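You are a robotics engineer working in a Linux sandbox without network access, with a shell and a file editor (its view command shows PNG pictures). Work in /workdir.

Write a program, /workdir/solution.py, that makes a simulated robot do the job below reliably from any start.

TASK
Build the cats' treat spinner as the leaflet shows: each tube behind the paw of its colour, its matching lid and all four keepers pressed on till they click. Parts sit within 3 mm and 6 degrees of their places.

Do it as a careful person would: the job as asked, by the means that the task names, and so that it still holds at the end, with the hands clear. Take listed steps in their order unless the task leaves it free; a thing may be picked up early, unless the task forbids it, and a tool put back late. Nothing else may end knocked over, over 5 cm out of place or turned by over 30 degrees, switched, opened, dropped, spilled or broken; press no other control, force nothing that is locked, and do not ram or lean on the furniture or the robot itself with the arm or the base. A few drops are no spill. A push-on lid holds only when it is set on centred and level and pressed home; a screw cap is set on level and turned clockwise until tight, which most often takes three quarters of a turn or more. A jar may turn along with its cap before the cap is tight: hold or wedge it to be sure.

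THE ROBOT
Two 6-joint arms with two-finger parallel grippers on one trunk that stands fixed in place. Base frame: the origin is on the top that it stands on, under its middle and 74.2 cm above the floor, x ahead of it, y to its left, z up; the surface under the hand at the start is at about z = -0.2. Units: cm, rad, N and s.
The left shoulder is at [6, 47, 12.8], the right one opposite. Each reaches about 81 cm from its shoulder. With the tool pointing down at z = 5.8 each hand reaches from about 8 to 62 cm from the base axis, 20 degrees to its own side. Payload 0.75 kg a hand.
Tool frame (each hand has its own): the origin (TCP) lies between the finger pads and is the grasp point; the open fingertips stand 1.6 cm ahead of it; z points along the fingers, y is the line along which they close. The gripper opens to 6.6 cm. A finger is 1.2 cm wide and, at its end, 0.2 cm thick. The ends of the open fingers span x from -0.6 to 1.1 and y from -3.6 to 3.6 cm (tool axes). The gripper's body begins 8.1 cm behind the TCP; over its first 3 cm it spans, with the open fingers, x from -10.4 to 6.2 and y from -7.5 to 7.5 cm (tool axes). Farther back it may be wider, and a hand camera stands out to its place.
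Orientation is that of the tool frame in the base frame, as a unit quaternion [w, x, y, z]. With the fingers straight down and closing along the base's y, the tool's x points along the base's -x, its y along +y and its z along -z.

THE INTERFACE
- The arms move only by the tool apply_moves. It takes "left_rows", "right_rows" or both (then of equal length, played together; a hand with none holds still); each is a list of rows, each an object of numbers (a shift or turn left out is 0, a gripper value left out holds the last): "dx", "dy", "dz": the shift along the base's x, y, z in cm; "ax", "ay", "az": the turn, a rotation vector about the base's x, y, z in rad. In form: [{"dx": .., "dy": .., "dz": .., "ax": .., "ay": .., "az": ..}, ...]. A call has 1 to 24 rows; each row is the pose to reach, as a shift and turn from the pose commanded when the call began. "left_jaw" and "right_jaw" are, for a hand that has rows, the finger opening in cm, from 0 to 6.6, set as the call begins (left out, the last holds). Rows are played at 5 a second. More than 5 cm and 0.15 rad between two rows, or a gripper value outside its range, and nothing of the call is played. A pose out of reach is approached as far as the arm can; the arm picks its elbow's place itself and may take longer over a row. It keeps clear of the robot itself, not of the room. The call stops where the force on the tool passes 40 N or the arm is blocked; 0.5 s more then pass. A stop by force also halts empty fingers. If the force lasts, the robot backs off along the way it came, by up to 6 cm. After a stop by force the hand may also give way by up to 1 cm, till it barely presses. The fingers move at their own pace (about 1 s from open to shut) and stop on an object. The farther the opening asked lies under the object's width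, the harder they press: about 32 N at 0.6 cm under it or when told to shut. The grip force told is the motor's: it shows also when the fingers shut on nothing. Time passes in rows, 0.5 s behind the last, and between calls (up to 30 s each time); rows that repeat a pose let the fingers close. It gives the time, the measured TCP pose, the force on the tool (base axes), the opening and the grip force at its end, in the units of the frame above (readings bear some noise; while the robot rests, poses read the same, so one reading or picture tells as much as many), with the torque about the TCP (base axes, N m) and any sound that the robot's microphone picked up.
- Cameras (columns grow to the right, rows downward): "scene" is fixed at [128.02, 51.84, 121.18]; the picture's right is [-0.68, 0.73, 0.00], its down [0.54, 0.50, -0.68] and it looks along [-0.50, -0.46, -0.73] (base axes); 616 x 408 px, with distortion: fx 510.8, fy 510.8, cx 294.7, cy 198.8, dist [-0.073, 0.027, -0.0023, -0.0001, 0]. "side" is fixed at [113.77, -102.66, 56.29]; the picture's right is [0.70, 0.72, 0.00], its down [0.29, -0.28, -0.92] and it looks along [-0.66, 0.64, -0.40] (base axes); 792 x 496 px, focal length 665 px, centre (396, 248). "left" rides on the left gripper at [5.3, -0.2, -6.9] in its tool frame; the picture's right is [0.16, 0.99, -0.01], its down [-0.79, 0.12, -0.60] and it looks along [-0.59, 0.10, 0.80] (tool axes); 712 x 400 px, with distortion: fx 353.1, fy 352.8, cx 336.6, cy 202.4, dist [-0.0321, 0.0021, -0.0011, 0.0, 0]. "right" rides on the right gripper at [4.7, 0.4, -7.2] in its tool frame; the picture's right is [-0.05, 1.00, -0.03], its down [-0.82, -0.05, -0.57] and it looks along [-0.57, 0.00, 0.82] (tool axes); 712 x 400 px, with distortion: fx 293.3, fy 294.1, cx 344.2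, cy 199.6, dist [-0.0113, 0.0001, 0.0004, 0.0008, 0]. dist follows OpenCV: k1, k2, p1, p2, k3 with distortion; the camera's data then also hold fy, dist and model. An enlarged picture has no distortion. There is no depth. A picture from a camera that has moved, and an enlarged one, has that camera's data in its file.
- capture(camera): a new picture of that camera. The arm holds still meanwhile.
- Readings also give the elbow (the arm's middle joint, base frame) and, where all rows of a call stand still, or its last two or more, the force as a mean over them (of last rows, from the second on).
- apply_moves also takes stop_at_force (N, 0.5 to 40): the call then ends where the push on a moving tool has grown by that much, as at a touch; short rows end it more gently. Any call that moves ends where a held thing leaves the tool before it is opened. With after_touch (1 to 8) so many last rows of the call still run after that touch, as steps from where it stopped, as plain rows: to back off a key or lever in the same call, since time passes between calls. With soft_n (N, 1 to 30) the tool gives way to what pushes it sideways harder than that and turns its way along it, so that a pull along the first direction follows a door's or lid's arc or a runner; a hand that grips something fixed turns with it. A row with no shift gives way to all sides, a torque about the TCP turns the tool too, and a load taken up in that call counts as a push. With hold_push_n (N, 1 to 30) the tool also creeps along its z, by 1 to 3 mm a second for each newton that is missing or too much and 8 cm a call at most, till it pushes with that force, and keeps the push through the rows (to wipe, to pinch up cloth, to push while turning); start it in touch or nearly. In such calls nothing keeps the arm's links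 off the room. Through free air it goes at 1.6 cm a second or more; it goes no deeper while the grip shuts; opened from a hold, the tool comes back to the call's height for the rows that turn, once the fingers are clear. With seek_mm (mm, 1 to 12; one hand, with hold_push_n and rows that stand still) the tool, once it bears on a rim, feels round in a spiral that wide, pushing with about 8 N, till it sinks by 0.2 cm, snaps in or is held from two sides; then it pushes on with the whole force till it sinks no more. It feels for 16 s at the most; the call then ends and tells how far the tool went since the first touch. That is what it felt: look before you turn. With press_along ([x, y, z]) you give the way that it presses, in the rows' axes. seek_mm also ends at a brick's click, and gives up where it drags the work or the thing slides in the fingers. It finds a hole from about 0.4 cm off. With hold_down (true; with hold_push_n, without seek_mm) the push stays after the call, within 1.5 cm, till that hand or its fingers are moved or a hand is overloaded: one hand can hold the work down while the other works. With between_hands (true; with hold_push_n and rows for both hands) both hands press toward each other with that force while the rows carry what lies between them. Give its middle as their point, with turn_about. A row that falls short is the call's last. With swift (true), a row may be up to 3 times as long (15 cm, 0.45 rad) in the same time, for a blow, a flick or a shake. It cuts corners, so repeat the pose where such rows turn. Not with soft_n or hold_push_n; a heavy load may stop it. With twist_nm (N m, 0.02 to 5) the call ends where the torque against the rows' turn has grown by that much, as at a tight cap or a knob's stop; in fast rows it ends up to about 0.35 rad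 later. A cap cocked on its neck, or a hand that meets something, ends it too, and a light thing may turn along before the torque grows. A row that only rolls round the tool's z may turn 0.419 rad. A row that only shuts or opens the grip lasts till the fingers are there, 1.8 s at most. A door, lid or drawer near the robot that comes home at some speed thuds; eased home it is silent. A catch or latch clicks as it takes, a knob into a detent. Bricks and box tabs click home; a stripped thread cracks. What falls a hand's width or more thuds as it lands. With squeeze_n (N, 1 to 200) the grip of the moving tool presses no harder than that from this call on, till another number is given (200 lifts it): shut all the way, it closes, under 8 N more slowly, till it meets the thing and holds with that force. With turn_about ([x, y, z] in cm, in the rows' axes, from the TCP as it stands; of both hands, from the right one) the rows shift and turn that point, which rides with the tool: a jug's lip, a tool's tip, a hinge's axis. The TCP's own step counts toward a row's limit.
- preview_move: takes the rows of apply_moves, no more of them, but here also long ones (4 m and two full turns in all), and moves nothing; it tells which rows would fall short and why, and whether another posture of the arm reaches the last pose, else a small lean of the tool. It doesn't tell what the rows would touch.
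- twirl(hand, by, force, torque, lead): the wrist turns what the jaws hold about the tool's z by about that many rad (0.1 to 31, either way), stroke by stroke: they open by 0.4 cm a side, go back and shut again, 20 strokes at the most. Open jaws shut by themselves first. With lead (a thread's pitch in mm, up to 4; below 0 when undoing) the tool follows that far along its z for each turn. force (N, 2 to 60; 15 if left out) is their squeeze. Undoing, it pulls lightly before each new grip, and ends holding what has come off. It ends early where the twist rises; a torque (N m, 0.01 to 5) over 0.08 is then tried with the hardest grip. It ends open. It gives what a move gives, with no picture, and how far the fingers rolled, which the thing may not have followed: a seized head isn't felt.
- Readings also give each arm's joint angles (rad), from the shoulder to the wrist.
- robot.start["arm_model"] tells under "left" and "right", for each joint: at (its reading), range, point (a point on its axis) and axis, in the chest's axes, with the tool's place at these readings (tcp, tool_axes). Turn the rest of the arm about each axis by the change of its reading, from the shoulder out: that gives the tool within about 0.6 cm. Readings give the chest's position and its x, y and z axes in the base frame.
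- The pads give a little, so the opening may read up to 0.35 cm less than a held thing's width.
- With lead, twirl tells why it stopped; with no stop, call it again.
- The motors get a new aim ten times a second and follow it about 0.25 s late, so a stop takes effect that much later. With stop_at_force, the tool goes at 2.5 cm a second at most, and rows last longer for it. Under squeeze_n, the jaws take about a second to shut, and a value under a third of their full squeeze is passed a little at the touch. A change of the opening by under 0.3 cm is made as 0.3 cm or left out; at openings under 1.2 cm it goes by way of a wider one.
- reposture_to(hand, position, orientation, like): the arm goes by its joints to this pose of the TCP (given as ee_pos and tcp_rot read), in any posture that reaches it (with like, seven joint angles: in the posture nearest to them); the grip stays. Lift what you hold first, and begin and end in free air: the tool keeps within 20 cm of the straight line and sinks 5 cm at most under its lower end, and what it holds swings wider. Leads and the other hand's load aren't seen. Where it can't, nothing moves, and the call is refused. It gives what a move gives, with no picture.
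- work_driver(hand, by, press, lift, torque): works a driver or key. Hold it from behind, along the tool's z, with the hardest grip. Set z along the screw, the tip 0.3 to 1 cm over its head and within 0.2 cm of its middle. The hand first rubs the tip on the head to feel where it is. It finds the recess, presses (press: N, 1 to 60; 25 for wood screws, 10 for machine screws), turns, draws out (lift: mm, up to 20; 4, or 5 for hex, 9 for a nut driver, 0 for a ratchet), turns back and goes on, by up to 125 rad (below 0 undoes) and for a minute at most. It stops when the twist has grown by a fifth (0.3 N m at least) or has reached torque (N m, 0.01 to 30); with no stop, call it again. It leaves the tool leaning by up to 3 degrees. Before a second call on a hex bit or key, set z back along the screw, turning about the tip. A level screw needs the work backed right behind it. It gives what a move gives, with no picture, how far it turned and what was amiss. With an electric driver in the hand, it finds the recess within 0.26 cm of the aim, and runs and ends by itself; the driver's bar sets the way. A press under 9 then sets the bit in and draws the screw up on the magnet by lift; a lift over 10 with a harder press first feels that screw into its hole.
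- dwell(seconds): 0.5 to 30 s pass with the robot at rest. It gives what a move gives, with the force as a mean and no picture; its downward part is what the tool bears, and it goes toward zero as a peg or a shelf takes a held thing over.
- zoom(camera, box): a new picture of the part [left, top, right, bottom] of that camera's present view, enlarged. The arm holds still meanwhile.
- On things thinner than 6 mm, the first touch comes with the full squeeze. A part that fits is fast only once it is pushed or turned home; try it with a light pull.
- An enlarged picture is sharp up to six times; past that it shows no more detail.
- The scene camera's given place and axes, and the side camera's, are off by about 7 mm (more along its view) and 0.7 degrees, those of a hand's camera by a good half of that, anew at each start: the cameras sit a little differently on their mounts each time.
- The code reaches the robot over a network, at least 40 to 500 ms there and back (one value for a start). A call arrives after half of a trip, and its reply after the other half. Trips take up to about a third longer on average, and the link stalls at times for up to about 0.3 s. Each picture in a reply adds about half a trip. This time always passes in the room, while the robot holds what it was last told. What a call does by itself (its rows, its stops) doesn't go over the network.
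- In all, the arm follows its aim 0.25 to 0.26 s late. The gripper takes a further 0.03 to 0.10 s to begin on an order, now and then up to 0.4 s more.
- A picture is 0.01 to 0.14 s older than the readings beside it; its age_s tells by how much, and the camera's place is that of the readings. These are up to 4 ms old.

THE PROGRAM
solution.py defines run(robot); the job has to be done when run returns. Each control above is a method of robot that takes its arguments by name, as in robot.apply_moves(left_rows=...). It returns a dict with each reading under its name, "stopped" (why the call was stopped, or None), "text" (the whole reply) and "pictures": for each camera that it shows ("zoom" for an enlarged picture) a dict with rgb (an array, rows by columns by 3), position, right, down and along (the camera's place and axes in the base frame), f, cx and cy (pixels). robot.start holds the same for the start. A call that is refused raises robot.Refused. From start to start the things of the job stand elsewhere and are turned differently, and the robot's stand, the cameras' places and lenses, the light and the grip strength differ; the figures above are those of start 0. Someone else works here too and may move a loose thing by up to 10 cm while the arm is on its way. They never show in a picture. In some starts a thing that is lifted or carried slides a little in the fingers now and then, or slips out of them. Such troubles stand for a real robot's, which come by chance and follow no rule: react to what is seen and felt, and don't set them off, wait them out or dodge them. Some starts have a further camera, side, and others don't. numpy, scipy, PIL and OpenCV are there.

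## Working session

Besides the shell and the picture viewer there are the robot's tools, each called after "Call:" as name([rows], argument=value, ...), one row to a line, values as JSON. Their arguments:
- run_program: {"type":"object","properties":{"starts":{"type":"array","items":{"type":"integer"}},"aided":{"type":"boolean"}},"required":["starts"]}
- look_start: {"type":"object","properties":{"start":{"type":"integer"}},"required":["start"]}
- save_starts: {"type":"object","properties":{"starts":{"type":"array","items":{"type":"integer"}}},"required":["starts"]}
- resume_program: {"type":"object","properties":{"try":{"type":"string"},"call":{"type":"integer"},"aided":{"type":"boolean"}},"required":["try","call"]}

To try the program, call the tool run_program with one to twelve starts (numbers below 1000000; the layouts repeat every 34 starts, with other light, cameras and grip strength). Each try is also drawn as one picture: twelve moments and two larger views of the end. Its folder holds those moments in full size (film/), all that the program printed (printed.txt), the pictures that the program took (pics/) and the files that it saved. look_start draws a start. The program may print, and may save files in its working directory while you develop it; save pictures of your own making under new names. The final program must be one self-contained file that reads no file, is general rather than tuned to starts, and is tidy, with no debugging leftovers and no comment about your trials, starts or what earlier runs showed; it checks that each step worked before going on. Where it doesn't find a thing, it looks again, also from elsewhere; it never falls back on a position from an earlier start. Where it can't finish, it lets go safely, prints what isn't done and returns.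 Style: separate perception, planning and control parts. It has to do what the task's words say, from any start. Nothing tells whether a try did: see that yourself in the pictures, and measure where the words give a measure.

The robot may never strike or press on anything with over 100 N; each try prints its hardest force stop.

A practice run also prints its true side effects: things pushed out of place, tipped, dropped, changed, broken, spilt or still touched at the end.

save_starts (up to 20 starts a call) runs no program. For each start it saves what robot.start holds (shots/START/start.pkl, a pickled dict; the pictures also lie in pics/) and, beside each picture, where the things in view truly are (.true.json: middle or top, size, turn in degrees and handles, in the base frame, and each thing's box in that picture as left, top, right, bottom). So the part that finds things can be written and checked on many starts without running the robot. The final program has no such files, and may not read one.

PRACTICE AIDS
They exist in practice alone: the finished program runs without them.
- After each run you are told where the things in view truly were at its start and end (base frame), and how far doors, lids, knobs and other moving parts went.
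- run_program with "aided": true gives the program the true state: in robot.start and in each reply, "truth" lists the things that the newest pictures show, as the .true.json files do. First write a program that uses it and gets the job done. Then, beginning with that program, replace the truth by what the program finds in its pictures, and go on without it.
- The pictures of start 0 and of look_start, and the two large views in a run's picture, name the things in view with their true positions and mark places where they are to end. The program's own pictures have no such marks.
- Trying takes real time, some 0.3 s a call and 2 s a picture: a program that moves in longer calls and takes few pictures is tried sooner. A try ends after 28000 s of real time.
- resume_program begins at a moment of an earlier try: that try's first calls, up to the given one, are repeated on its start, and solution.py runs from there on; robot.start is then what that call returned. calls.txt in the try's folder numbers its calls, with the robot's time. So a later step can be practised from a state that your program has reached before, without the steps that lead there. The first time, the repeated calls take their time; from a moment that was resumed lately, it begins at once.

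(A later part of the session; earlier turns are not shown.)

```bash
cd /workdir; cat src/80_job.py; cat src/60_drive.py
```

```text
# ======================================================================================
# The job
# ======================================================================================

SEARCH_GRID = [np.array([x, y, 0.0]) for x in (34, 59) for y in (-55, -28, -1, 26)]


class Job:
    STEPS, PRESSES = 24, 3  # the most that are spent on one seat

    def __init__(self, robot):
        self.robot, self.scene = robot, Scene(robot)
        self.searcher, self.planner = Searcher(self.scene), Planner(self.scene)
        self.skills = Skills(robot, self.scene, self.planner)
        self.seats, self.errands = [], []
        self.board_origin, self.slides_left, self.fumbles, self.unfound = None, 3, 0, 0

    def find_board(self, surveyor):
        for swing in (0, 0.3, 0.6):
            if swing:
                self.skills.swing_out(swing)
            if any(surveyor.find_board(WORK_CENTRE + shift * Y) for shift in (0, -25, 25)):
                return
        raise Trouble("the board is not to be seen")

    def survey(self):
        scene, skills, surveyor = self.scene, self.skills, Surveyor(self.scene)
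        skills.get_ready()
        self.find_board(surveyor)
        surveyor.find_rest()
        for side, thing in itertools.product(SHOULDERS, (None, scene.board)):
            skills.glance_at(side, (thing or scene.trays[side]).place, surveyor)
        skills.park()
        self.seats = leaflet_seats(scene.board, surveyor.complete())
        self.board_origin = scene.board.world
        self.errands = [seat for seat in self.seats if seat.kind in BEARABLE]
        DEV.note('size', scene.board.size, [s.tone for s in self.seats[4:7]], 'lacking', [m.kind for m in surveyor.lacking()])

    def take_stock(self):
        """Brings the seats into line with where the parts were last seen."""
        scene = self.scene
        for seat in self.seats:
            if seat.base and not seat.base.part or seat.part not in scene.things:
                seat.part, seat.clicked = None, False
            elif not seat.clicked and not seat.holds(seat.part, scene.board):
                DEV.note('UNSEATED', seat.kind, seat.part.local[:3, 3], lean(seat.part.local))
                seat.part.attach(scene.table, seat.part.world)
                seat.part = None
            if not seat.part and (not seat.base or seat.base.part):
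                for part in scene.loose_parts:
                    if seat.holds(part, scene.board):
                        seat.part = part
                        part.attach(seat.frame(scene.board).parent, part.world)

    def next_seat(self):
        """The first seat that needs work, unless a step of the leaflet before it has failed."""
        self.take_stock()
        self.errands = [seat for seat in self.errands if seat.steps < self.STEPS // 2]
        if self.errands:
            return self.errands[0]
        for _, row in itertools.groupby(self.seats, lambda seat: seat.kind):
            row = list(row)
            for seat in row:
                if not seat.done and seat.steps < self.STEPS and seat.presses < self.PRESSES:
                    return seat
            if not all(seat.part for seat in row):
                break
        return None

    def search(self, seat):
        """Looks for each missing part where it was last, then all over the table."""
        scene, searcher = self.scene, self.searcher
        for model in searcher.lacking():
            guesses = [part.world for part in scene.lost[::-1] if part.shape is model.shape]
            last = guesses[0][:3, 3] * (1, 1, 0) if guesses else scene.board.place
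            if seat.takes(model) and not seat.part and seat not in self.errands:
                guesses += [seat.frame(scene.board).world @ rest(height) for height in range(4)]
            best = (0.0, None, [])
            for middle in [last, *sorted(SEARCH_GRID, key=lambda spot: length(spot - last))]:
                searcher.glances = []
                for side in sorted(SHOULDERS, key=lambda side: -length(SHOULDERS[side] - middle)):
                    self.skills.glance_at(side, middle, searcher)
                best = max(best, searcher.find_astray(model, middle, guesses), key=lambda find: find[0])
                if best[0] > 0.55:
                    break
            searcher.glances = []
            if best[0] > 0.38:
                searcher.adopt(best[2], [best[1]], 0)
        self.unfound = len(searcher.lacking())
        if not self.has_part_for(seat):
            seat.steps += self.STEPS // 2
        self.skills.park()

    def has_part_for(self, seat):
        return seat.part or any(map(seat.takes, self.scene.loose_parts))

    def recover(self):
        self.skills.retreat()
        self.searcher.check()
        if self.scene.holder:
            self.searcher.find_held(self.scene.holder)

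    def choose(self, seat):
        """The next transfer: toward the seat, or out of its way."""
        scene, place = self.scene, seat.frame(self.scene.board).world
        if scene.holder:
            parts = [scene.holder.held]
        else:
            strays = [part for part in scene.loose_parts if scene.board.distance(part.centre * (1, 1, 0)) < 0.5]
            parts = strays[:1] or list(filter(seat.takes, scene.loose_parts))
        direct = seat.takes(parts[0]) and (self.fumbles < 2 or not scene.holder)
        return self.planner.next_transfer(parts, place if direct else None)

    def fill(self, seat):
        """Picks a part for the seat, or brings the one in hand a stage further."""
        scene, skills, transfer = self.scene, self.skills, self.choose(seat)
        drive = skills.drives[transfer.side]
        parent = seat.frame(scene.board).parent if transfer.final else scene.table
        goal = Frame(inverse(parent.world) @ transfer.goal, parent)
        if not scene.holder:
            self.fumbles = 0
            skills.pick(transfer)
        elif transfer.final:
            clicks = drive.clicks
            skills.insert(drive, goal)
            seat.part, seat.clicked = transfer.part, drive.clicks > clicks
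            skills.release(drive, parent)
        else:
            skills.set_down(drive, goal)

    def lay_ready(self, seat):
        """Brings the seat's part a stage nearer to its depot, if it needs one."""
        scene, planner = self.scene, self.planner
        part = scene.holder.held if scene.holder else next(filter(seat.takes, scene.loose_parts))
        if seat.depot is None:
            seat.depot = planner.depot(part, seat, self.seats[:self.seats.index(seat)])
        if seat.depot is None or length(part.place - seat.depot[:3, 3]) < 2 and not scene.holder:
            self.errands.remove(seat)
            return
        try:
            transfer = planner.next_transfer([part], seat.depot)
        except Trouble:
            self.errands.remove(seat)
            return
        if scene.holder:
            self.skills.set_down(self.skills.drives[transfer.side], Frame(transfer.goal))
        else:
            self.skills.pick(transfer)

    def advance(self, seat):
        """Takes the next step toward finishing a seat."""
        missing = len(self.searcher.lacking()) > self.unfound or not self.has_part_for(seat)
        if missing and not self.scene.holder:
            self.search(seat)
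        elif self.slides_left:
            slide = self.planner.board_transfer(self.board_origin)
            self.slides_left = self.slides_left - 1 if slide else 0
            if slide:
                self.skills.slide_board(slide)
        elif seat in self.errands:
            self.lay_ready(seat)
        elif seat.part:
            seat.presses += 1
            seat.clicked = self.skills.press_home(self.planner.in_place(seat.part, touches_on(seat.part)))
        else:
            self.fill(seat)

    def work(self):
        """Takes step after step; after trouble, and at the end, it looks everything over."""
        shaken, inspected, last = False, False, None
        while (seat := self.next_seat()) or not inspected:
            DEV.checkpoint(self)
            inspected = seat is None
            if seat is not last:
                self.planner.doubt, last = 0, seat
            try:
                if shaken or inspected:
                    self.recover()
                else:
                    seat.steps += 1
                    self.advance(seat)
                shaken = False
            except (Trouble, self.robot.Refused) as trouble:
                print(f"Trouble: {trouble}.")
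                self.skills.let_swing_back()
                shaken = not shaken
                self.fumbles += 1
                self.planner.doubt += 1

    def finish(self):
        """Puts down what is still held, takes the hands away and tells what is not done."""
        scene, skills = self.scene, self.skills
        with contextlib.suppress(Trouble, self.robot.Refused):
            if scene.holder:
                transfer = self.planner.next_transfer([scene.holder.held], None)
                skills.set_down(skills.drives[transfer.side], Frame(transfer.goal))
        with contextlib.suppress(Trouble, self.robot.Refused):
            if scene.holder:
                skills.release(skills.drives[scene.holder.side], scene.table)
        with contextlib.suppress(Trouble, self.robot.Refused):
            skills.park()
        for seat in self.seats:
            if not seat.done:
                name = f"the {seat.tone} {seat.kind}" if seat.tone in COLOURS else f"one {seat.kind}"
                print(f"Not done: {name} {'has not clicked' if seat.part else 'is not in place'}.")


def run(robot):
    job = Job(robot)
    try:
        job.survey()
    except (Trouble, robot.Refused) as trouble:
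        print(f"Not done: nothing is built, since {trouble}.")
        return
    job.work()
    job.finish()
# ======================================================================================
# Control: driving an arm
# ======================================================================================

def way_to(start, end, shift, twist):
    """Poses on the straight way from one pose to another, no farther apart than told."""
    step = difference(start, end)
    count = 1 + int(max(length(step[:3]) / shift, length(step[3:]) / twist))
    return [moved(start, step * (k + 1) / count) for k in range(count)]


class Drive:
    """Moves one arm. Its joints lag their aims, each way by its own amount, which is learnt."""

    USUAL_LAGS = 1e-3 * np.array([[-5, -33, -18, -3, -5, -3], [4, -8, -3, 1, -1, 3]])
    SCATTER = 1e-3 * np.array([1.5, 2.5, 3.5, 1, 1, 1])
    WEIGHTS = np.array([1, 1, 0.35, 4, 4, 4])
    STIFFNESS = 100 * np.array([225, 225, 225, 60, 72, 30])

    def __init__(self, robot, scene, side):
        self.robot, self.scene, self.side, self.hand = robot, scene, side, scene.hands[side]
        self.aim, self.aim_is_sure, self.reply = self.hand.reading, False, robot.start
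        self.clicks = 0
        self.lags = self.USUAL_LAGS.copy()

    def call(self, control, **arguments):
        self.reply = getattr(self.robot, control)(**arguments)
        for hand in self.scene.hands.values():
            hand.read(self.reply)
        self.clicks += any(sound in self.reply["text"].partition("heard")[2] for sound in ("snap", "click"))
        DEV.called(self, control, arguments)

    def play(self, aims, jaw=None, **options):
        """Plays poses as rows."""
        if jaw is not None:
            options[f"{self.side}_jaw"] = float(min(jaw, WIDEST))
        aims = [aim for leg in zip([self.aim, *aims], aims) for aim in way_to(*leg, 4.8, 0.14)]
        for first in range(0, len(aims), 16):
            batch = aims[first:first + 16]
            rows = [dict(zip(("dx", "dy", "dz", "ax", "ay", "az"), difference(self.aim, aim).tolist()))
                    for aim in batch]
            self.call("apply_moves", **{f"{self.side}_rows": rows}, **options)
            hitch = self.reply["stopped"] or "out of reach" in self.reply["text"]
            self.aim = self.hand.reading if hitch else batch[-1]
            self.aim_is_sure &= not hitch
            if self.hand.held and self.hand.width < 0.8:
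                raise Trouble(f"the {self.hand.held.kind} has slipped out of the fingers")
            if hitch:
                raise Trouble(f"the {self.side} arm did not get to the end of its way")

    def lag_scale(self, joints):
        """The shoulder lags the more, the farther out the arm's weight hangs."""
        elbow, wrist = (length((frame[:3, 3] - SHOULDERS[self.side])[:2])
                        for frame in link_poses(self.side, joints)[1:3])
        return np.array([1, (elbow + 2 * wrist) / 115, 1, 1, 1, 1])

    def lag(self, joints, change=np.zeros(6)):
        """How far the aims must lie off the joints for these to move so, or to rest."""
        share = 0.5 + 0.5 * np.sign(change) * (np.abs(change) * LEVERS > 0.03)
        return self.lag_scale(joints) * (self.lags[0] + share * (self.lags[1] - self.lags[0]))

    def sync(self):
        """Sets the aim anew where a stop has left it uncertain. Needs free air."""
        if not self.aim_is_sure:
            joints = self.hand.joints + self.lag(self.hand.joints)
            aim = tool_pose(self.side, joints)
            try:
                self.call("reposture_to", hand=self.side, position=aim[:3, 3].tolist(),
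                          orientation=np.roll(Rotation.from_matrix(aim[:3, :3]).as_quat(), 1).tolist(),
                          like=np.insert(joints * READING_SIGNS[self.side], 2, 0).tolist())
            except self.robot.Refused as refusal:
                DEV.note('refused', refusal)
                return
            self.aim, self.aim_is_sure = aim, True

    def follow(self, postures, pace=4.0, free=True, **options):
        """Goes through postures, given as joint readings, by about the pace in each row."""
        aims = []
        postures = [nearest_joints(self.side, tool_pose(self.side, each)) for each in postures]
        for start, end in zip([self.hand.joints, *postures], postures):
            change = end - start
            way = tool_pose(self.side, np.linspace(start, end, 6))[:, :3, 3]
            rows = 1 + int(max(length(np.diff(way, axis=0)).sum() / pace, np.abs(change).max() / 0.12))
            aims.extend(at + self.lag(at, change) for at in np.linspace(start, end, rows + 1)[bool(aims):])
        self.play(tool_pose(self.side, np.array(aims)), **options)
        if free:
            miss = np.clip(end - self.hand.joints, -0.015, 0.015) / self.lag_scale(end)
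            self.lags += miss * np.where([change < -1e-3, change > 1e-3], 0.3, 0.15)
            self.lags = np.clip(np.sort(self.lags, axis=0), self.USUAL_LAGS - 0.015, self.USUAL_LAGS + 0.015)

    def slide(self, tool, pace=1.5, **options):
        """Goes straight to a true pose of the tool."""
        way = way_to(self.hand.tool.world, tool, 2, 0.2)
        self.follow([self.hand.joints_for(at) for at in way], pace, **options)

    def slopes(self, tool, point):
        """How far a point on the tool is from where a pose puts it, and how the joints move it."""
        here = self.hand.tool.world
        return (self.WEIGHTS * difference(here @ pose(point), tool @ pose(point)),
                self.WEIGHTS[:, None] * joint_rates(self.side, self.hand.joints, carry(here, point)))

    def settle(self, tool, point=PAD, tolerance=0.1, tries=8):
        """Corrects, with few joints, until a point on the tool lies where this pose puts it."""
        choices = np.array(list(itertools.product((0, 1), repeat=6))[1:])
        for _ in range(tries):
            miss, rates = self.slopes(tool, point)
            if length(miss) < tolerance:
                break
            changes = np.linalg.pinv(rates * choices[:, None]) @ miss
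            scatter = length(rates.T) * (self.SCATTER * choices + 0.1 * np.abs(changes))
            costs = length(changes @ rates.T - miss) ** 2 + 0.5 * length(scatter) ** 2
            self.follow([self.hand.joints + changes[costs.argmin()]], 1.0)
        DEV.note('  settle', _, difference(self.hand.tool.world @ pose(point), tool @ pose(point)) * [1, 1, 1, 57, 57, 57])

    def creep(self, tool, point):
        """A short step up or down by shoulder and wrist alone, which strays least sideways."""
        miss, rates = self.slopes(tool, point)
        change = np.linalg.pinv(rates * (0, 1, 0, 1, 1, 1)) @ miss
        self.follow([self.hand.joints + change], 0.2, free=False)

    def press(self, point, direction):
        """Pushes through a point, harder and harder, till something clicks or gives way."""
        start, hold, clicks = self.hand.reading, carry(inverse(self.hand.tool.world), point), self.clicks
        levers = joint_rates(self.side, self.hand.joints, carry(start, hold))[:3]
        strain, sunk = direction @ levers / self.STIFFNESS, 0.0
        for force in (4, 9, 14, 18, 22, 26, 30):
            joints = solve_joints(self.side, shifted(start, sunk * direction))
            aim = tool_pose(self.side, joints + self.lag(joints, 10 * strain) + force * strain)
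            self.play(way_to(self.aim, aim, 0.25, 0.1) + [aim])
            sunk = (carry(self.hand.reading, hold) - carry(start, hold)) @ direction
            if self.clicks > clicks or sunk > 0.6:
                break
        DEV.note('  press', force, self.clicks > clicks, self.reply[self.side + '_force'], carry(self.hand.reading, hold) - carry(start, hold))
        self.relax()

    def relax(self):
        """Brings the aim to where the arm is, so that it bears on nothing."""
        if self.aim_is_sure:
            self.follow([self.hand.joints], free=False)

    def set_jaw(self, opening, **options):
        self.play([self.aim], jaw=opening, **options)
```

```bash
cd /workdir; cat src/50_planning.py
```

```text
# ======================================================================================
# Planning
# ======================================================================================

STAND_OFF, CRUISING_HEIGHT = 5.0, 18.5
TILTS = np.array([0, 12, 24, 33, 42, 50, 60, 75, 90, 105, 120, 132, 144, 162]) * DEG
DEPTHS = {"upright": BOARD_TOP - SOCKET_FLOOR, "tube": SLOT_DEPTH, "keeper": TONGUE_SIZE[2],
          "lid": LID_DEPTH}
BEARABLE = {"tube": 3.5, "lid": 2.3}  # the most that the way to a seat should cost
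CRAMPS = ((0.8, np.inf), (2, np.inf), (3.1, 10), (3.8, 1.5), (4.6, 0.8), (6, 0.4), (8, 0.2),
          (11, 0.1))  # what it costs a spot that something stands this far from it
EITHER_HAND = [("left", "right")] * 4 + [("left",), ("right",)]
LIFTS = {kind: depth + 2 for kind, depth in DEPTHS.items()}


@dataclass(eq=False)
class Seat:
    """A place for a part: on the board, or on the part in another seat."""
    kind: str
    tone: str
    offset: np.ndarray
    base: "Seat" = None
    part: Body = None
    depot: np.ndarray = None
    clicked: bool = False
    steps: int = 0
    presses: int = 0

    @property
    def done(self):
        return self.part is not None and (self.clicked or self.kind not in PRESSED)

    def frame(self, board):
        return Frame(pose(board.size * self.offset), self.base.part if self.base else board)

    def on_board(self, board):
        return pose(board.size * (self.offset + (self.base.offset if self.base else 0)))

    def takes(self, part):
        return (part.kind, part.shape.tone) == (self.kind, self.tone)

    def holds(self, part, board):
        """Whether the part lies in this seat."""
        miss = inverse(self.frame(board).world) @ part.world
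        twist = wrap(heading(miss[:, 0]), 2 * np.pi / SYMMETRY[self.kind])
        slant = abs(miss[2, 0]) if self.kind == "tube" else lean(miss)
        return self.takes(part) and length(miss[:3, 3]) < 0.45 and max(slant, abs(twist)) < 9 * DEG


def leaflet_seats(board, paws):
    """All seats in the leaflet's order; each row is filled from its far end."""
    axle = SOCKET_FLOOR + UPRIGHT_SIZE[2] - SLOT_DEPTH + PIN_RADIUS
    uprights = [Seat("upright", "wood", (k - 1.5) * PITCH * X + SOCKET_FLOOR * Z) for k in range(4)]
    tubes = [Seat("tube", colour, (k - 1) * PITCH * X + axle * Z) for k, colour in enumerate(paws)]
    for row in (uprights, tubes):
        row.sort(key=lambda seat: -length(seat.frame(board).place - SHOULDERS["right"]))
    keepers = [Seat("keeper", "dark", UPRIGHT_SIZE[2] * Z, seat) for seat in uprights]
    lids = [Seat("lid", seat.tone, (TUBE_HEIGHT - AXLE_HEIGHT - LID_DEPTH) * Z, seat)
            for seat in tubes]
    return uprights + tubes + keepers + lids


@dataclass
class Grasps:
    """Tool poses in a part's axes, ordered by azimuth, with the widths between the pads."""
    tools: np.ndarray
    widths: np.ndarray
    costs: np.ndarray


@dataclass
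class Transfer:
    """One hand takes a part by a grasp and puts it at a goal."""
    part: Body
    side: str
    grasp: np.ndarray
    width: float
    goal: np.ndarray
    final: bool
    cost: float


def pinches(kind, across):
    """Where fingertips can take a part: width, range of heights, lead past its axis, and cost."""
    if kind == "upright":
        width, lead = (UPRIGHT_SIZE[0], 1.2) if across else (UPRIGHT_SIZE[1], 0.33)
        return [(width, low, low + 1, lead, 0.1 * low) for low in (3.4, 5, 7, 9, 11)]
    if kind == "tube":
        return [(2 * TUBE_RADIUS, low, low + 1, 0.8, cost)
                for low, cost in ((2.1, 0.3), (1.3, 0), (-1, 0.3))]
    if kind == "keeper":
        return [(CAP_SIZE[0], 0.5, 1.1, 0.35, 0.3) if across else (CAP_SIZE[1], 0.15, 1.1, 0.35, 0)]
    return [(2 * LID_RADIUS, 0.3, 1.1, 0.65, 0)]


def slant_costs(tools):
    tilt = np.arccos(np.clip(-tools[..., 2, 2], -1, 1))
    return np.where(tilt < 92 * DEG, 0.5 * tilt ** 2 + np.minimum(tilt, 1.2) ** 4, np.inf)


def grasps_on(part, palm):
    count, found = 24 if part.kind in ("tube", "lid") else 4, []
    for k, tilt in itertools.product(range(count), np.r_[TILTS, -TILTS[1:]]):
        azimuth, sine = 2 * np.pi * k / count, np.sin(tilt)
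        for width, low, high, lead, cost in pinches(part.kind, across=k % 2):
            height = (part.size * low + abs(sine) / 2 if abs(tilt) < 91 * DEG
                      else part.size * high - abs(sine) / 2)
            tip = turns(Z, azimuth) @ (lead * sine, 0, height)
            tool = tilted_tool(tip, azimuth, tilt) @ pose(-FINGER_TIP * Z)
            fingers = carry(tool, finger_skin(part.size * width + 0.5)) / part.size
            skin = carry(inverse(tool), part.size * part.shape.skin)
            if palm.distance(skin).min() < 0.8 or part.shape.distance(fingers).min() < 0.15:
                cost = np.inf
            found.append((tool, part.size * width, cost + 0.8 * (tilt < 0)))
    return Grasps(*map(np.array, zip(*found)))


def grasps_on_board(board):
    """The board is taken by the wood between two empty sockets."""
    found = []
    for k, azimuth, tilt in itertools.product((-1, 0, 1), (-90 * DEG, 90 * DEG), TILTS[:4]):
        tip = board.size * np.array([k * PITCH, 0, BOARD_TOP]) - 0.9 * Z
        tool = tilted_tool(tip + np.sin(tilt) * np.sign(azimuth) * Y, azimuth, tilt)
        found.append((tool @ pose(-FINGER_TIP * Z), board.size * (PITCH - 1.5), 2 * tilt ** 2 + 0.6 * abs(k)))
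    return Grasps(*map(np.array, zip(*found)))


def grasp_in(hand):
    """The grasp that a hand has, in all the turns that leave the part looking the same."""
    count = SYMMETRY[hand.held.kind]
    tools = [rest(0, Z, 360 * k / count) @ inverse(hand.held.world) @ hand.tool.world
             for k in range(count)]
    return Grasps(np.array(tools), np.full(count, hand.width), np.zeros(count))


def touches_on(part):
    """Fingertips on top of a keeper, or on a lid on either side of its hole."""
    top, opening = part.size * part.shape.high[2], 2.3 if part.kind == "lid" else 0.0
    found = [(tilted_tool((top + 0.5 * np.sin(tilt)) * Z, azimuth, tilt)
              @ pose(-FINGER_TIP * Z), opening, tilt ** 2)
             for azimuth, tilt in itertools.product(np.arange(24) * 15 * DEG, TILTS[:6])]
    return Grasps(*map(np.array, zip(*found)))


FINGER_SKIN = np.unique(finger_shape(1).skin, axis=0)


def finger_skin(opening):
    one = FINGER_SKIN + np.multiply.outer(opening / 2, Y)[..., None, :]
    return np.concatenate([one, one * (1, -1, 1)], axis=-2)


def spread(frames, points):
    """Points, carried by each of many frames."""
    return points @ np.swapaxes(frames[:, :3, :3], 1, 2) + frames[:, None, :3, 3]


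def crowding(room, least, ample):
    return np.where(room < least, np.inf, 2 * ramp(room, ample, least) ** 2)


def stations_of(tools, kind):
    """Where a tool is as it grips, when it has lifted the part, and as it comes or goes."""
    return np.array([tools, pose(LIFTS.get(kind, 0) * Z) @ tools, tools @ pose(-STAND_OFF * Z),
                     tools @ pose(-1.5 * Z)])


def strain(postures):
    """Joints near their ends cost, as do a stretched elbow and a rolled wrist."""
    return (crowding(joint_room(postures), 0.04, 0.35) + ramp(postures[..., 2], 1.05, 0.5) ** 2
            + 0.03 * postures[..., 5] ** 2)


def cheapest(transfers):
    return min(transfers, key=lambda transfer: transfer.cost)


def costs_to_go(stopovers, putting, detour):
    """From the grasps' costs at stopovers and at a seat: the cheapest way on from each."""
    in_hand, remaining = putting.min(axis=1), []
    for _ in range(3):
        remaining = [detour + (costs.min(axis=1) + in_hand).min() for costs in stopovers]
        for costs, onward in zip(stopovers, remaining):
            in_hand = np.minimum(in_hand, costs.min(axis=1) + onward)
    return remaining


class Planner:
    """Chooses grasps, stopovers and routes. The more doubt it has, the more its choices vary."""

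    def __init__(self, scene):
        self.scene, self.known_grasps, self.doubt = scene, {}, 0
        self.random = np.random.default_rng(0)

    def grasps(self, part):
        if part.kind not in self.known_grasps:
            self.known_grasps[part.kind] = grasps_on(part, self.scene.hands["right"].palm.shape)
        return self.known_grasps[part.kind]

    def obstacles(self, *but):
        return [TRUNK] + [thing for thing in self.scene.things
                          if thing not in but and self.scene.table in thing.lineage()]

    def clearance(self, points, obstacles, enough=4.0):
        """For each set of points, how near it comes to the table or to an obstacle."""
        flat = points.reshape(-1, 3)
        gaps = np.minimum(flat[:, 2] - self.scene.table.place[2], enough)
        low, high = points.min(axis=1), points.max(axis=1)
        for thing in obstacles:
            skin = thing.skin()
            least, most = skin.min(axis=0) - enough, skin.max(axis=0) + enough
            sets = np.all((high > least) & (low < most), axis=1)
            near = np.flatnonzero(np.repeat(sets, points.shape[1]))
            near = near[np.all((flat[near] > least) & (flat[near] < most), axis=1)]
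            if len(near):
                gaps[near] = np.minimum(gaps[near], thing.distance(flat[near]))
        return gaps.reshape(points.shape[:2]).min(axis=1)

    def link_clearance(self, side, postures, obstacles):
        frames = link_poses(side, postures)
        skins = [spread(frames[k], shape.skin) for k, shape in LINK_SHAPES.items()]
        return self.clearance(np.concatenate(skins, axis=1), obstacles)

    def room(self, hand, postures, load, obstacles):
        """How near the arm, or the points that ride on its tool, come to anything."""
        skins = spread(hand.errors.tools(postures), np.r_[hand.palm.shape.skin, load])
        return np.minimum(self.clearance(skins, obstacles),
                          self.link_clearance(hand.side, postures, obstacles))

    def hand_costs(self, stations, openings, obstacles, live):
        """How cramped the fingers and the palm are along the stations of the live grasps."""
        costs = np.where(live, 0, np.inf)
        for tools, share in zip(stations, (1, 0.2, 0.2, 0.2)):
            live = np.isfinite(costs)
            fingers = spread(tools[live], finger_skin(openings[live]))
            costs[live] += share * crowding(self.clearance(fingers, obstacles, 1), 0.02, 0.6) / 2
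            live = np.isfinite(costs)
            palms = spread(tools[live], self.scene.hands["right"].palm.shape.skin)
            costs[live] += share * crowding(self.clearance(palms, obstacles, 2), 0.4, 2.0)
        return costs

    def grasp_costs(self, part, grasps, place, obstacles, play=0.4):
        """For both hands and each grasp, how awkward it is with the part at this place."""
        stations = stations_of(place @ grasps.tools, part.kind)
        postures = [hand.errors.postures(stations) for hand in self.scene.hands.values()]
        costs = (grasps.costs + slant_costs(stations[0])) / 2 + strain(np.array(postures)).max(axis=1)
        costs += self.random.uniform(0, 0.3 * min(self.doubt, 4), costs.shape)
        costs += self.hand_costs(stations, grasps.widths + play, obstacles,
                                 np.isfinite(costs).any(axis=0))
        for side, own, joints in zip(SHOULDERS, costs, postures):
            live = np.isfinite(own)
            room = [self.link_clearance(side, joints[k, live], obstacles) for k in (0, 2)]
            own[live] += crowding(np.minimum(*room), 0.8, 3.0)
        return costs.reshape(2, SYMMETRY[part.kind], -1)

    def transfer(self, part, grasps, taking, putting, goal, final=True):
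        """The best transfer, given the grasps' costs at its two ends."""
        costs = taking.min(axis=1) + putting.min(axis=1)
        side, k = np.unravel_index(costs.argmin(), costs.shape)
        take, put = (ends[side, :, k].argmin() * costs.shape[1] + k for ends in (taking, putting))
        return Transfer(part, list(SHOULDERS)[side], grasps.tools[take], grasps.widths[take],
                        goal @ grasps.tools[put] @ inverse(grasps.tools[take]), final, costs[side, k])

    def holds(self, part):
        """The grasps by which a part can be moved from where it is, and their costs."""
        hand = self.scene.holder
        if hand and hand.held is part:
            costs = np.full((2, SYMMETRY[part.kind], 1), np.inf)
            costs[list(SHOULDERS).index(hand.side), 0] = 0
            return grasp_in(hand), costs
        grasps = self.grasps(part)
        return grasps, self.grasp_costs(part, grasps, part.world, self.obstacles(part), 0.7)

    def reach_costs(self, hand, points, obstacles):
        """How awkward it is for a hand to bring its fingertips to each of many points."""
        azimuths, tilts = heading((points - SHOULDERS[hand.side]).T), TILTS[[0, 2, 3, 4, 5, 6]]
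        tools = np.array([tilted_tool(point, azimuth, tilt)
                          for point, azimuth in zip(points, azimuths) for tilt in tilts])
        postures = hand.errors.postures(tools.reshape(-1, 4, 4))
        costs = strain(postures) + slant_costs(tools.reshape(-1, 4, 4))
        live = np.isfinite(costs)
        costs[live] += crowding(self.room(hand, postures[live], [-8 * Z], obstacles), 0.8, 3.0)
        return costs.reshape(-1, len(tilts)).min(axis=1)

    def free_spots(self, part, wishes, aside):
        """For each wish, a roomy level spot that these hands reach; aside, off the board."""
        scene, obstacles = self.scene, self.obstacles(part)
        hull = ConvexHull(np.vstack([thing.skin()[:, :2] for thing in obstacles])).equations
        spots = np.array(list(itertools.product(range(27, 66), range(-60, 60), [0.0])))
        spots = spots[np.all(spots[:, :2] @ hull[:, :2].T + hull[:, 2] < -2, axis=1)]
        spots[:, 2] = scene.table.place[2] + scene.floor(spots)
        level = np.ptp(scene.floor(spots[:, None] + disc(Z, 2.3)), axis=1) < 0.1
        spots = spots[level & (scene.board.distance(spots) > (5 if aside else -np.inf))]
        cramp = 0.015 * length(spots - scene.board.place)
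        for camera in scene.cameras:
            hidden = [thing.hides(spots + 1.2 * Z, camera.place) for thing in obstacles]
            cramp += 0.4 * (np.any(hidden, axis=0) | ~camera.covers(spots))
        for radius, cost in CRAMPS:
            ring = spots[:, None] + disc(Z, radius, (0.5, 4, 8))
            cramp[self.clearance(ring, obstacles, 1) < 0.4] += cost
        spots, cramp, chosen = spots[np.isfinite(cramp)], cramp[np.isfinite(cramp)], []
        height = max(np.ptp(part.shape.skin[:, 2]), 2)
        reaches = {side: self.reach_costs(hand, spots + height * Z, obstacles)
                   for side, hand in scene.hands.items()}
        for wish in wishes:
            costs = cramp + sum(reaches[side] for side in wish)
            if np.isfinite(costs).any():
                chosen.append(spots[costs.argmin()])
                cramp[length(spots - chosen[-1]) < 4.5] = np.inf
        return chosen

    def stopovers(self, part, wishes, aside=False):
        """Poses in which a part can be put down and taken anew."""
        ways = RESTS[part.kind][:1 + (lean(part.world) > 25 * DEG)]
        places = np.array([place for spot in self.free_spots(part, wishes, aside) for way in ways
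                           for place in part.resting(way, spot, 45)]).reshape(-1, 4, 4)
        skins = spread(places, part.size * part.shape.skin) + 0.5 * Z
        return places[self.clearance(skins, self.obstacles(part), 1) > 0.35]

    @contextlib.contextmanager
    def imagining(self, seats):
        """Within it, the scene is as it will be once these seats are filled."""
        scene, parts = self.scene, {}
        for seat in seats:
            for part in list(filter(seat.takes, scene.loose_parts))[:not seat.part]:
                parts[part] = part.local
                part.parent, part.local = scene.board, seat.on_board(scene.board)
        try:
            yield
        finally:
            for part, local in parts.items():
                part.parent, part.local = scene.table, local

    def depot(self, part, seat, earlier):
        """Where to lay a part ready now, if the spinner will later bar its way between the arms."""
        goal, grasps = self.scene.board.world @ seat.on_board(self.scene.board), self.grasps(part)
        with self.imagining(earlier), contextlib.suppress(Trouble):
            if self.next_transfer([part], goal).cost - self.holds(part)[1].min() < BEARABLE[part.kind]:
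                return None
        places, costs = self.stopovers(part, [("right",)] * 8, aside=True), 0
        for filled in ([], earlier):
            with self.imagining(filled):
                costs += np.array([self.grasp_costs(part, grasps, place, self.obstacles(part))[1].min()
                                   for place in places])
        DEV.note('depot', np.min(costs), places[np.argmin(costs)][:3, 3])
        return places[np.argmin(costs)] if np.isfinite(costs).any() else None

    def next_transfer(self, parts, seat):
        """The first leg of the best way to bring one of the parts to a seat, or to put it by."""
        usual, holds = self.grasps(parts[0]), {part: self.holds(part) for part in parts}
        part = min(parts, key=lambda part: holds[part][1].min() + 3 * lean(part.world))
        (grasps, taking), obstacles, legs = holds[part], self.obstacles(part), []
        if seat is not None:
            putting = direct = self.grasp_costs(part, usual, seat, obstacles)
            if grasps is not usual:
                direct = self.grasp_costs(part, grasps, seat, obstacles)
            legs = [self.transfer(each, *holds[each], direct, seat) for each in parts]
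            DEV.note('plan', part.kind, 'take', taking.min(axis=(1, 2)), 'put', putting.min(axis=(1, 2)), 'direct', cheapest(legs).cost)
        detour = 1.5 if grasps is usual else 3.0
        if not legs or cheapest(legs).cost > taking.min() + putting.min() + detour:
            places = self.stopovers(part, EITHER_HAND, aside=seat is None)
            regrasps = [self.grasp_costs(part, usual, place, obstacles) for place in places]
            remaining = (map(lean, places) if seat is None
                         else costs_to_go(regrasps, putting, detour))
            for place, there, onward in zip(places, regrasps, remaining):
                if grasps is not usual:
                    there = self.grasp_costs(part, grasps, place, obstacles)
                legs.append(self.transfer(part, grasps, taking, there, place, False))
                legs[-1].cost += onward
        if not legs or np.isinf(cheapest(legs).cost):
            raise Trouble(f"no hand can bring the {part.kind} to its place")
        return cheapest(legs)

    def in_place(self, part, grasps):
        """The best of some ways to touch a part where it is."""
        costs = self.grasp_costs(part, grasps, part.world, self.obstacles(part))
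        if np.isinf(costs.min()):
            raise Trouble(f"no hand can get at the {part.kind}")
        return self.transfer(part, grasps, costs, costs, part.world)

    def arm_costs(self, hand, tools, lift, obstacles):
        """How awkward tool poses are for an arm's joints, and for its links among tall things."""
        costs = strain(hand.errors.postures(pose(lift * Z) @ tools))
        tall = [thing for thing in obstacles if thing.skin()[:, 2].max() > 16]
        live = np.isfinite(costs)
        for batch in np.array_split(np.argwhere(live), 1 + live.sum() // 3000):
            postures = hand.errors.postures(tools[tuple(batch.T)])
            costs[tuple(batch.T)] += crowding(self.link_clearance(hand.side, postures, tall), 1.2, 3.5)
        return costs

    def seat_strains(self, places):
        """For many poses of the board, how awkward its keepers and lids would be to put on."""
        board, total = self.scene.board, 0
        shapes = {kind: shape for row in KIT.values() for kind, shape, _ in row}
        built = [Body(seat.kind, shapes[seat.kind], seat.on_board(board), board, board.size)
                 for seat in leaflet_seats(board, COLOURS)]
        for k, part in enumerate(built):
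            if part.kind in PRESSED:
                grasps = self.grasps(part)
                costs = grasps.costs + slant_costs(grasps.tools) + self.hand_costs(
                    stations_of(part.world @ grasps.tools, part.kind), grasps.widths + 0.4,
                    built[:k], grasps.tools[:, 2, 2] < -0.6) + (grasps.tools[:, 2, 2] > -0.7)
                tools = places[:, None] @ (part.local @ grasps.tools[np.isfinite(costs)])
                detours = {"left": 7} if part.kind == "keeper" else {"right": 1.5}
                total += np.min([
                    (self.arm_costs(hand, tools, LIFTS[part.kind], self.obstacles(board))
                     + costs[np.isfinite(costs)]).min(axis=1, initial=12) + detours.get(side, 0)
                    for side, hand in self.scene.hands.items()], axis=0) ** 1.5
        return total

    def board_transfer(self, origin):
        """The slide that brings all of the board's seats well within reach, if it needs one."""
        board = self.scene.board
        others, handles = self.obstacles(board), grasps_on_board(board)
        steps = np.array(list(itertools.product(np.arange(-12, 4, 1.5), np.arange(-12, 7, 1.5),
                                                [0], [0], [0], np.arange(-54, 55, 9) * DEG)))
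        ways = np.array([[moved(board.world, share * step) for step in steps] for share in (0, 0.5, 1)])
        rim = board.size * board.shape.pieces[::3, :3] * (1, 1, 0) + 1.2 * Z
        gaps = np.array([self.clearance(spread(way, rim), others, 1.2) for way in ways])
        free = gaps.min(axis=0) >= np.minimum(gaps[0], 1.15)
        places, stays = ways[-1, free], ~steps[free].any(axis=1)
        away = np.array([difference(origin, place) for place in places])
        extent = np.maximum(length(away[:, :3]) / 4.6, np.abs(away[:, 5]) / (28 * DEG))
        hopes = 0.7 * ~stays + 0.4 * extent + 1.0 * (extent > 1) + self.seat_strains(places)
        taking = self.grasp_costs(board, handles, board.world, others)
        best = Transfer(board, "", None, 0, None, False, hopes[stays][0])
        DEV.note('board stays', best.cost)
        for k in np.argsort(hopes):
            if hopes[k] >= best.cost:
                break
            putting = self.grasp_costs(board, handles, places[k], others)
            slide = self.transfer(board, handles, taking, putting, places[k])
            slide.cost = hopes[k] + 0.2 * slide.cost
            best = cheapest([best, slide])
        DEV.note('board plan', best.cost, best.final and difference(board.world, best.goal)[[0, 1, 5]] * [1, 1, 57])
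        return best if best.final else None

    def viewpoint(self, side, place):
        """A posture in which a hand's camera has a place in view, clear of the fingers."""
        hand, azimuth = self.scene.hands[side], heading(place - SHOULDERS[side])
        choices = np.array(list(itertools.product(np.arange(-5, 55, 5) * DEG, (28, 34, 40))))
        sight = turn(-14 * DEG * Y) @ Z
        tools = np.array([tilted_tool(place, azimuth, tilt) @ pose(-hand.camera.local[:3, 3] - far * sight)
                          for tilt, far in choices])
        postures = hand.errors.postures(tools)
        room = self.room(hand, postures, finger_skin(WIDEST), self.obstacles())
        costs = strain(postures) + crowding(room, 3, 4) + choices[:, 0] + 0.03 * np.abs(choices[:, 1] - 34)
        return postures[costs.argmin()] if np.isfinite(costs.min()) else None

    def opening(self, part, tool, width):
        """How far to open round a part: as much room inside the fingers as outside."""
        if part is self.scene.board:
            return min(width + 0.8, WIDEST)
        openings = np.minimum(width + np.arange(0.6, 2.3, 0.2), WIDEST)
        room = self.clearance(carry(tool, finger_skin(openings)), self.obstacles(part), 1)
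        return float(openings[np.minimum((openings - width) / 2, room + 2 * (room > room[0] - 0.01)).argmax()])

    def route(self, hand, end, opening):
        """Postures that lead a hand, with what it holds, to another posture through free air."""
        ends = np.array([hand.joints, end])
        other = next(other for other in self.scene.hands.values() if other is not hand)
        obstacles = self.obstacles() + other.bodies
        load = finger_skin(opening)
        if hand.held:
            load = np.r_[load, carry(inverse(hand.tool.world), hand.held.skin())]

        def toll(first, second):
            """The lengths of straight legs; where room is short they count many times over."""
            spans = length((first - second) * LEVERS)
            postures = np.linspace(first, second, 4 + int(spans.max() / 2.2)).reshape(-1, 6)
            rooms = self.room(hand, postures, load, obstacles)
            away = length(hand.errors.tools(postures)[:, None, :3, 3] - tools[:, :3, 3])
            least = np.minimum((np.minimum(slack, 0.8) + 0.08 * away).min(axis=1) - 0.35, 1.2)
            weights = np.where(rooms < least, np.inf, 1 + 12 * ramp(rooms, 3.5, 0.5) ** 2)
            return (spans + 0.01) * weights.reshape(-1, spans.size).mean(axis=0)

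        def exits(tool, posture):
            """Ways out of a posture; on long trips, those that rise over all parts cost less."""
            shifts = self.random.uniform((-0.8, -0.8, 0.2), (0.8, 0.8, 1.3), (40, 3))
            shifts *= np.linspace(2, 22, 40)[:, None]
            straight = np.kron((3, 6, 9, 12, 15, 18), np.c_[Z, -tool[:3, 2]]).T
            vias = hand.errors.postures([shifted(tool, shift) for shift in np.r_[shifts, straight]])
            vias = np.r_[vias, vias[:20], np.tile(posture, (8, 1))]
            vias[-28:, 1] -= self.random.uniform(0.08, 0.35, 28)
            vias = np.r_[[posture], within_range(vias, 0.1)]
            lowest = spread(hand.errors.tools(vias), load)[..., 2].min(axis=1)
            return vias, toll(vias, posture) + 4 * trip * np.maximum(CRUISING_HEIGHT - lowest, 0)

        tools, slack = hand.errors.tools(ends), self.room(hand, ends, load, obstacles)
        trip = ramp(length((hand.joints - end) * LEVERS), 5, 15)
        (outs, out_tolls), (ins, in_tolls) = map(exits, tools, ends)
        hopes = out_tolls[:, None] + in_tolls + length((outs[:, None] - ins) * LEVERS)
        best, way = np.inf, None
        for _ in range(150):
            i, k = np.unravel_index(hopes.argmin(), hopes.shape)
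            if hopes[i, k] >= best:
                break
            total = out_tolls[i] + in_tolls[k] + toll(outs[i], ins[k])[0]
            if total < best:
                best, way = total, [outs[i]] * bool(i) + [ins[k]] * bool(k) + [end]
            hopes[i] += 3
            hopes[:, k] += 3
            hopes[i, k] = np.inf
        if way is None:
            raise Trouble("there is no free way for the arm")
        DEV.note('  route', _, len(way), slack, best)
        return way
```

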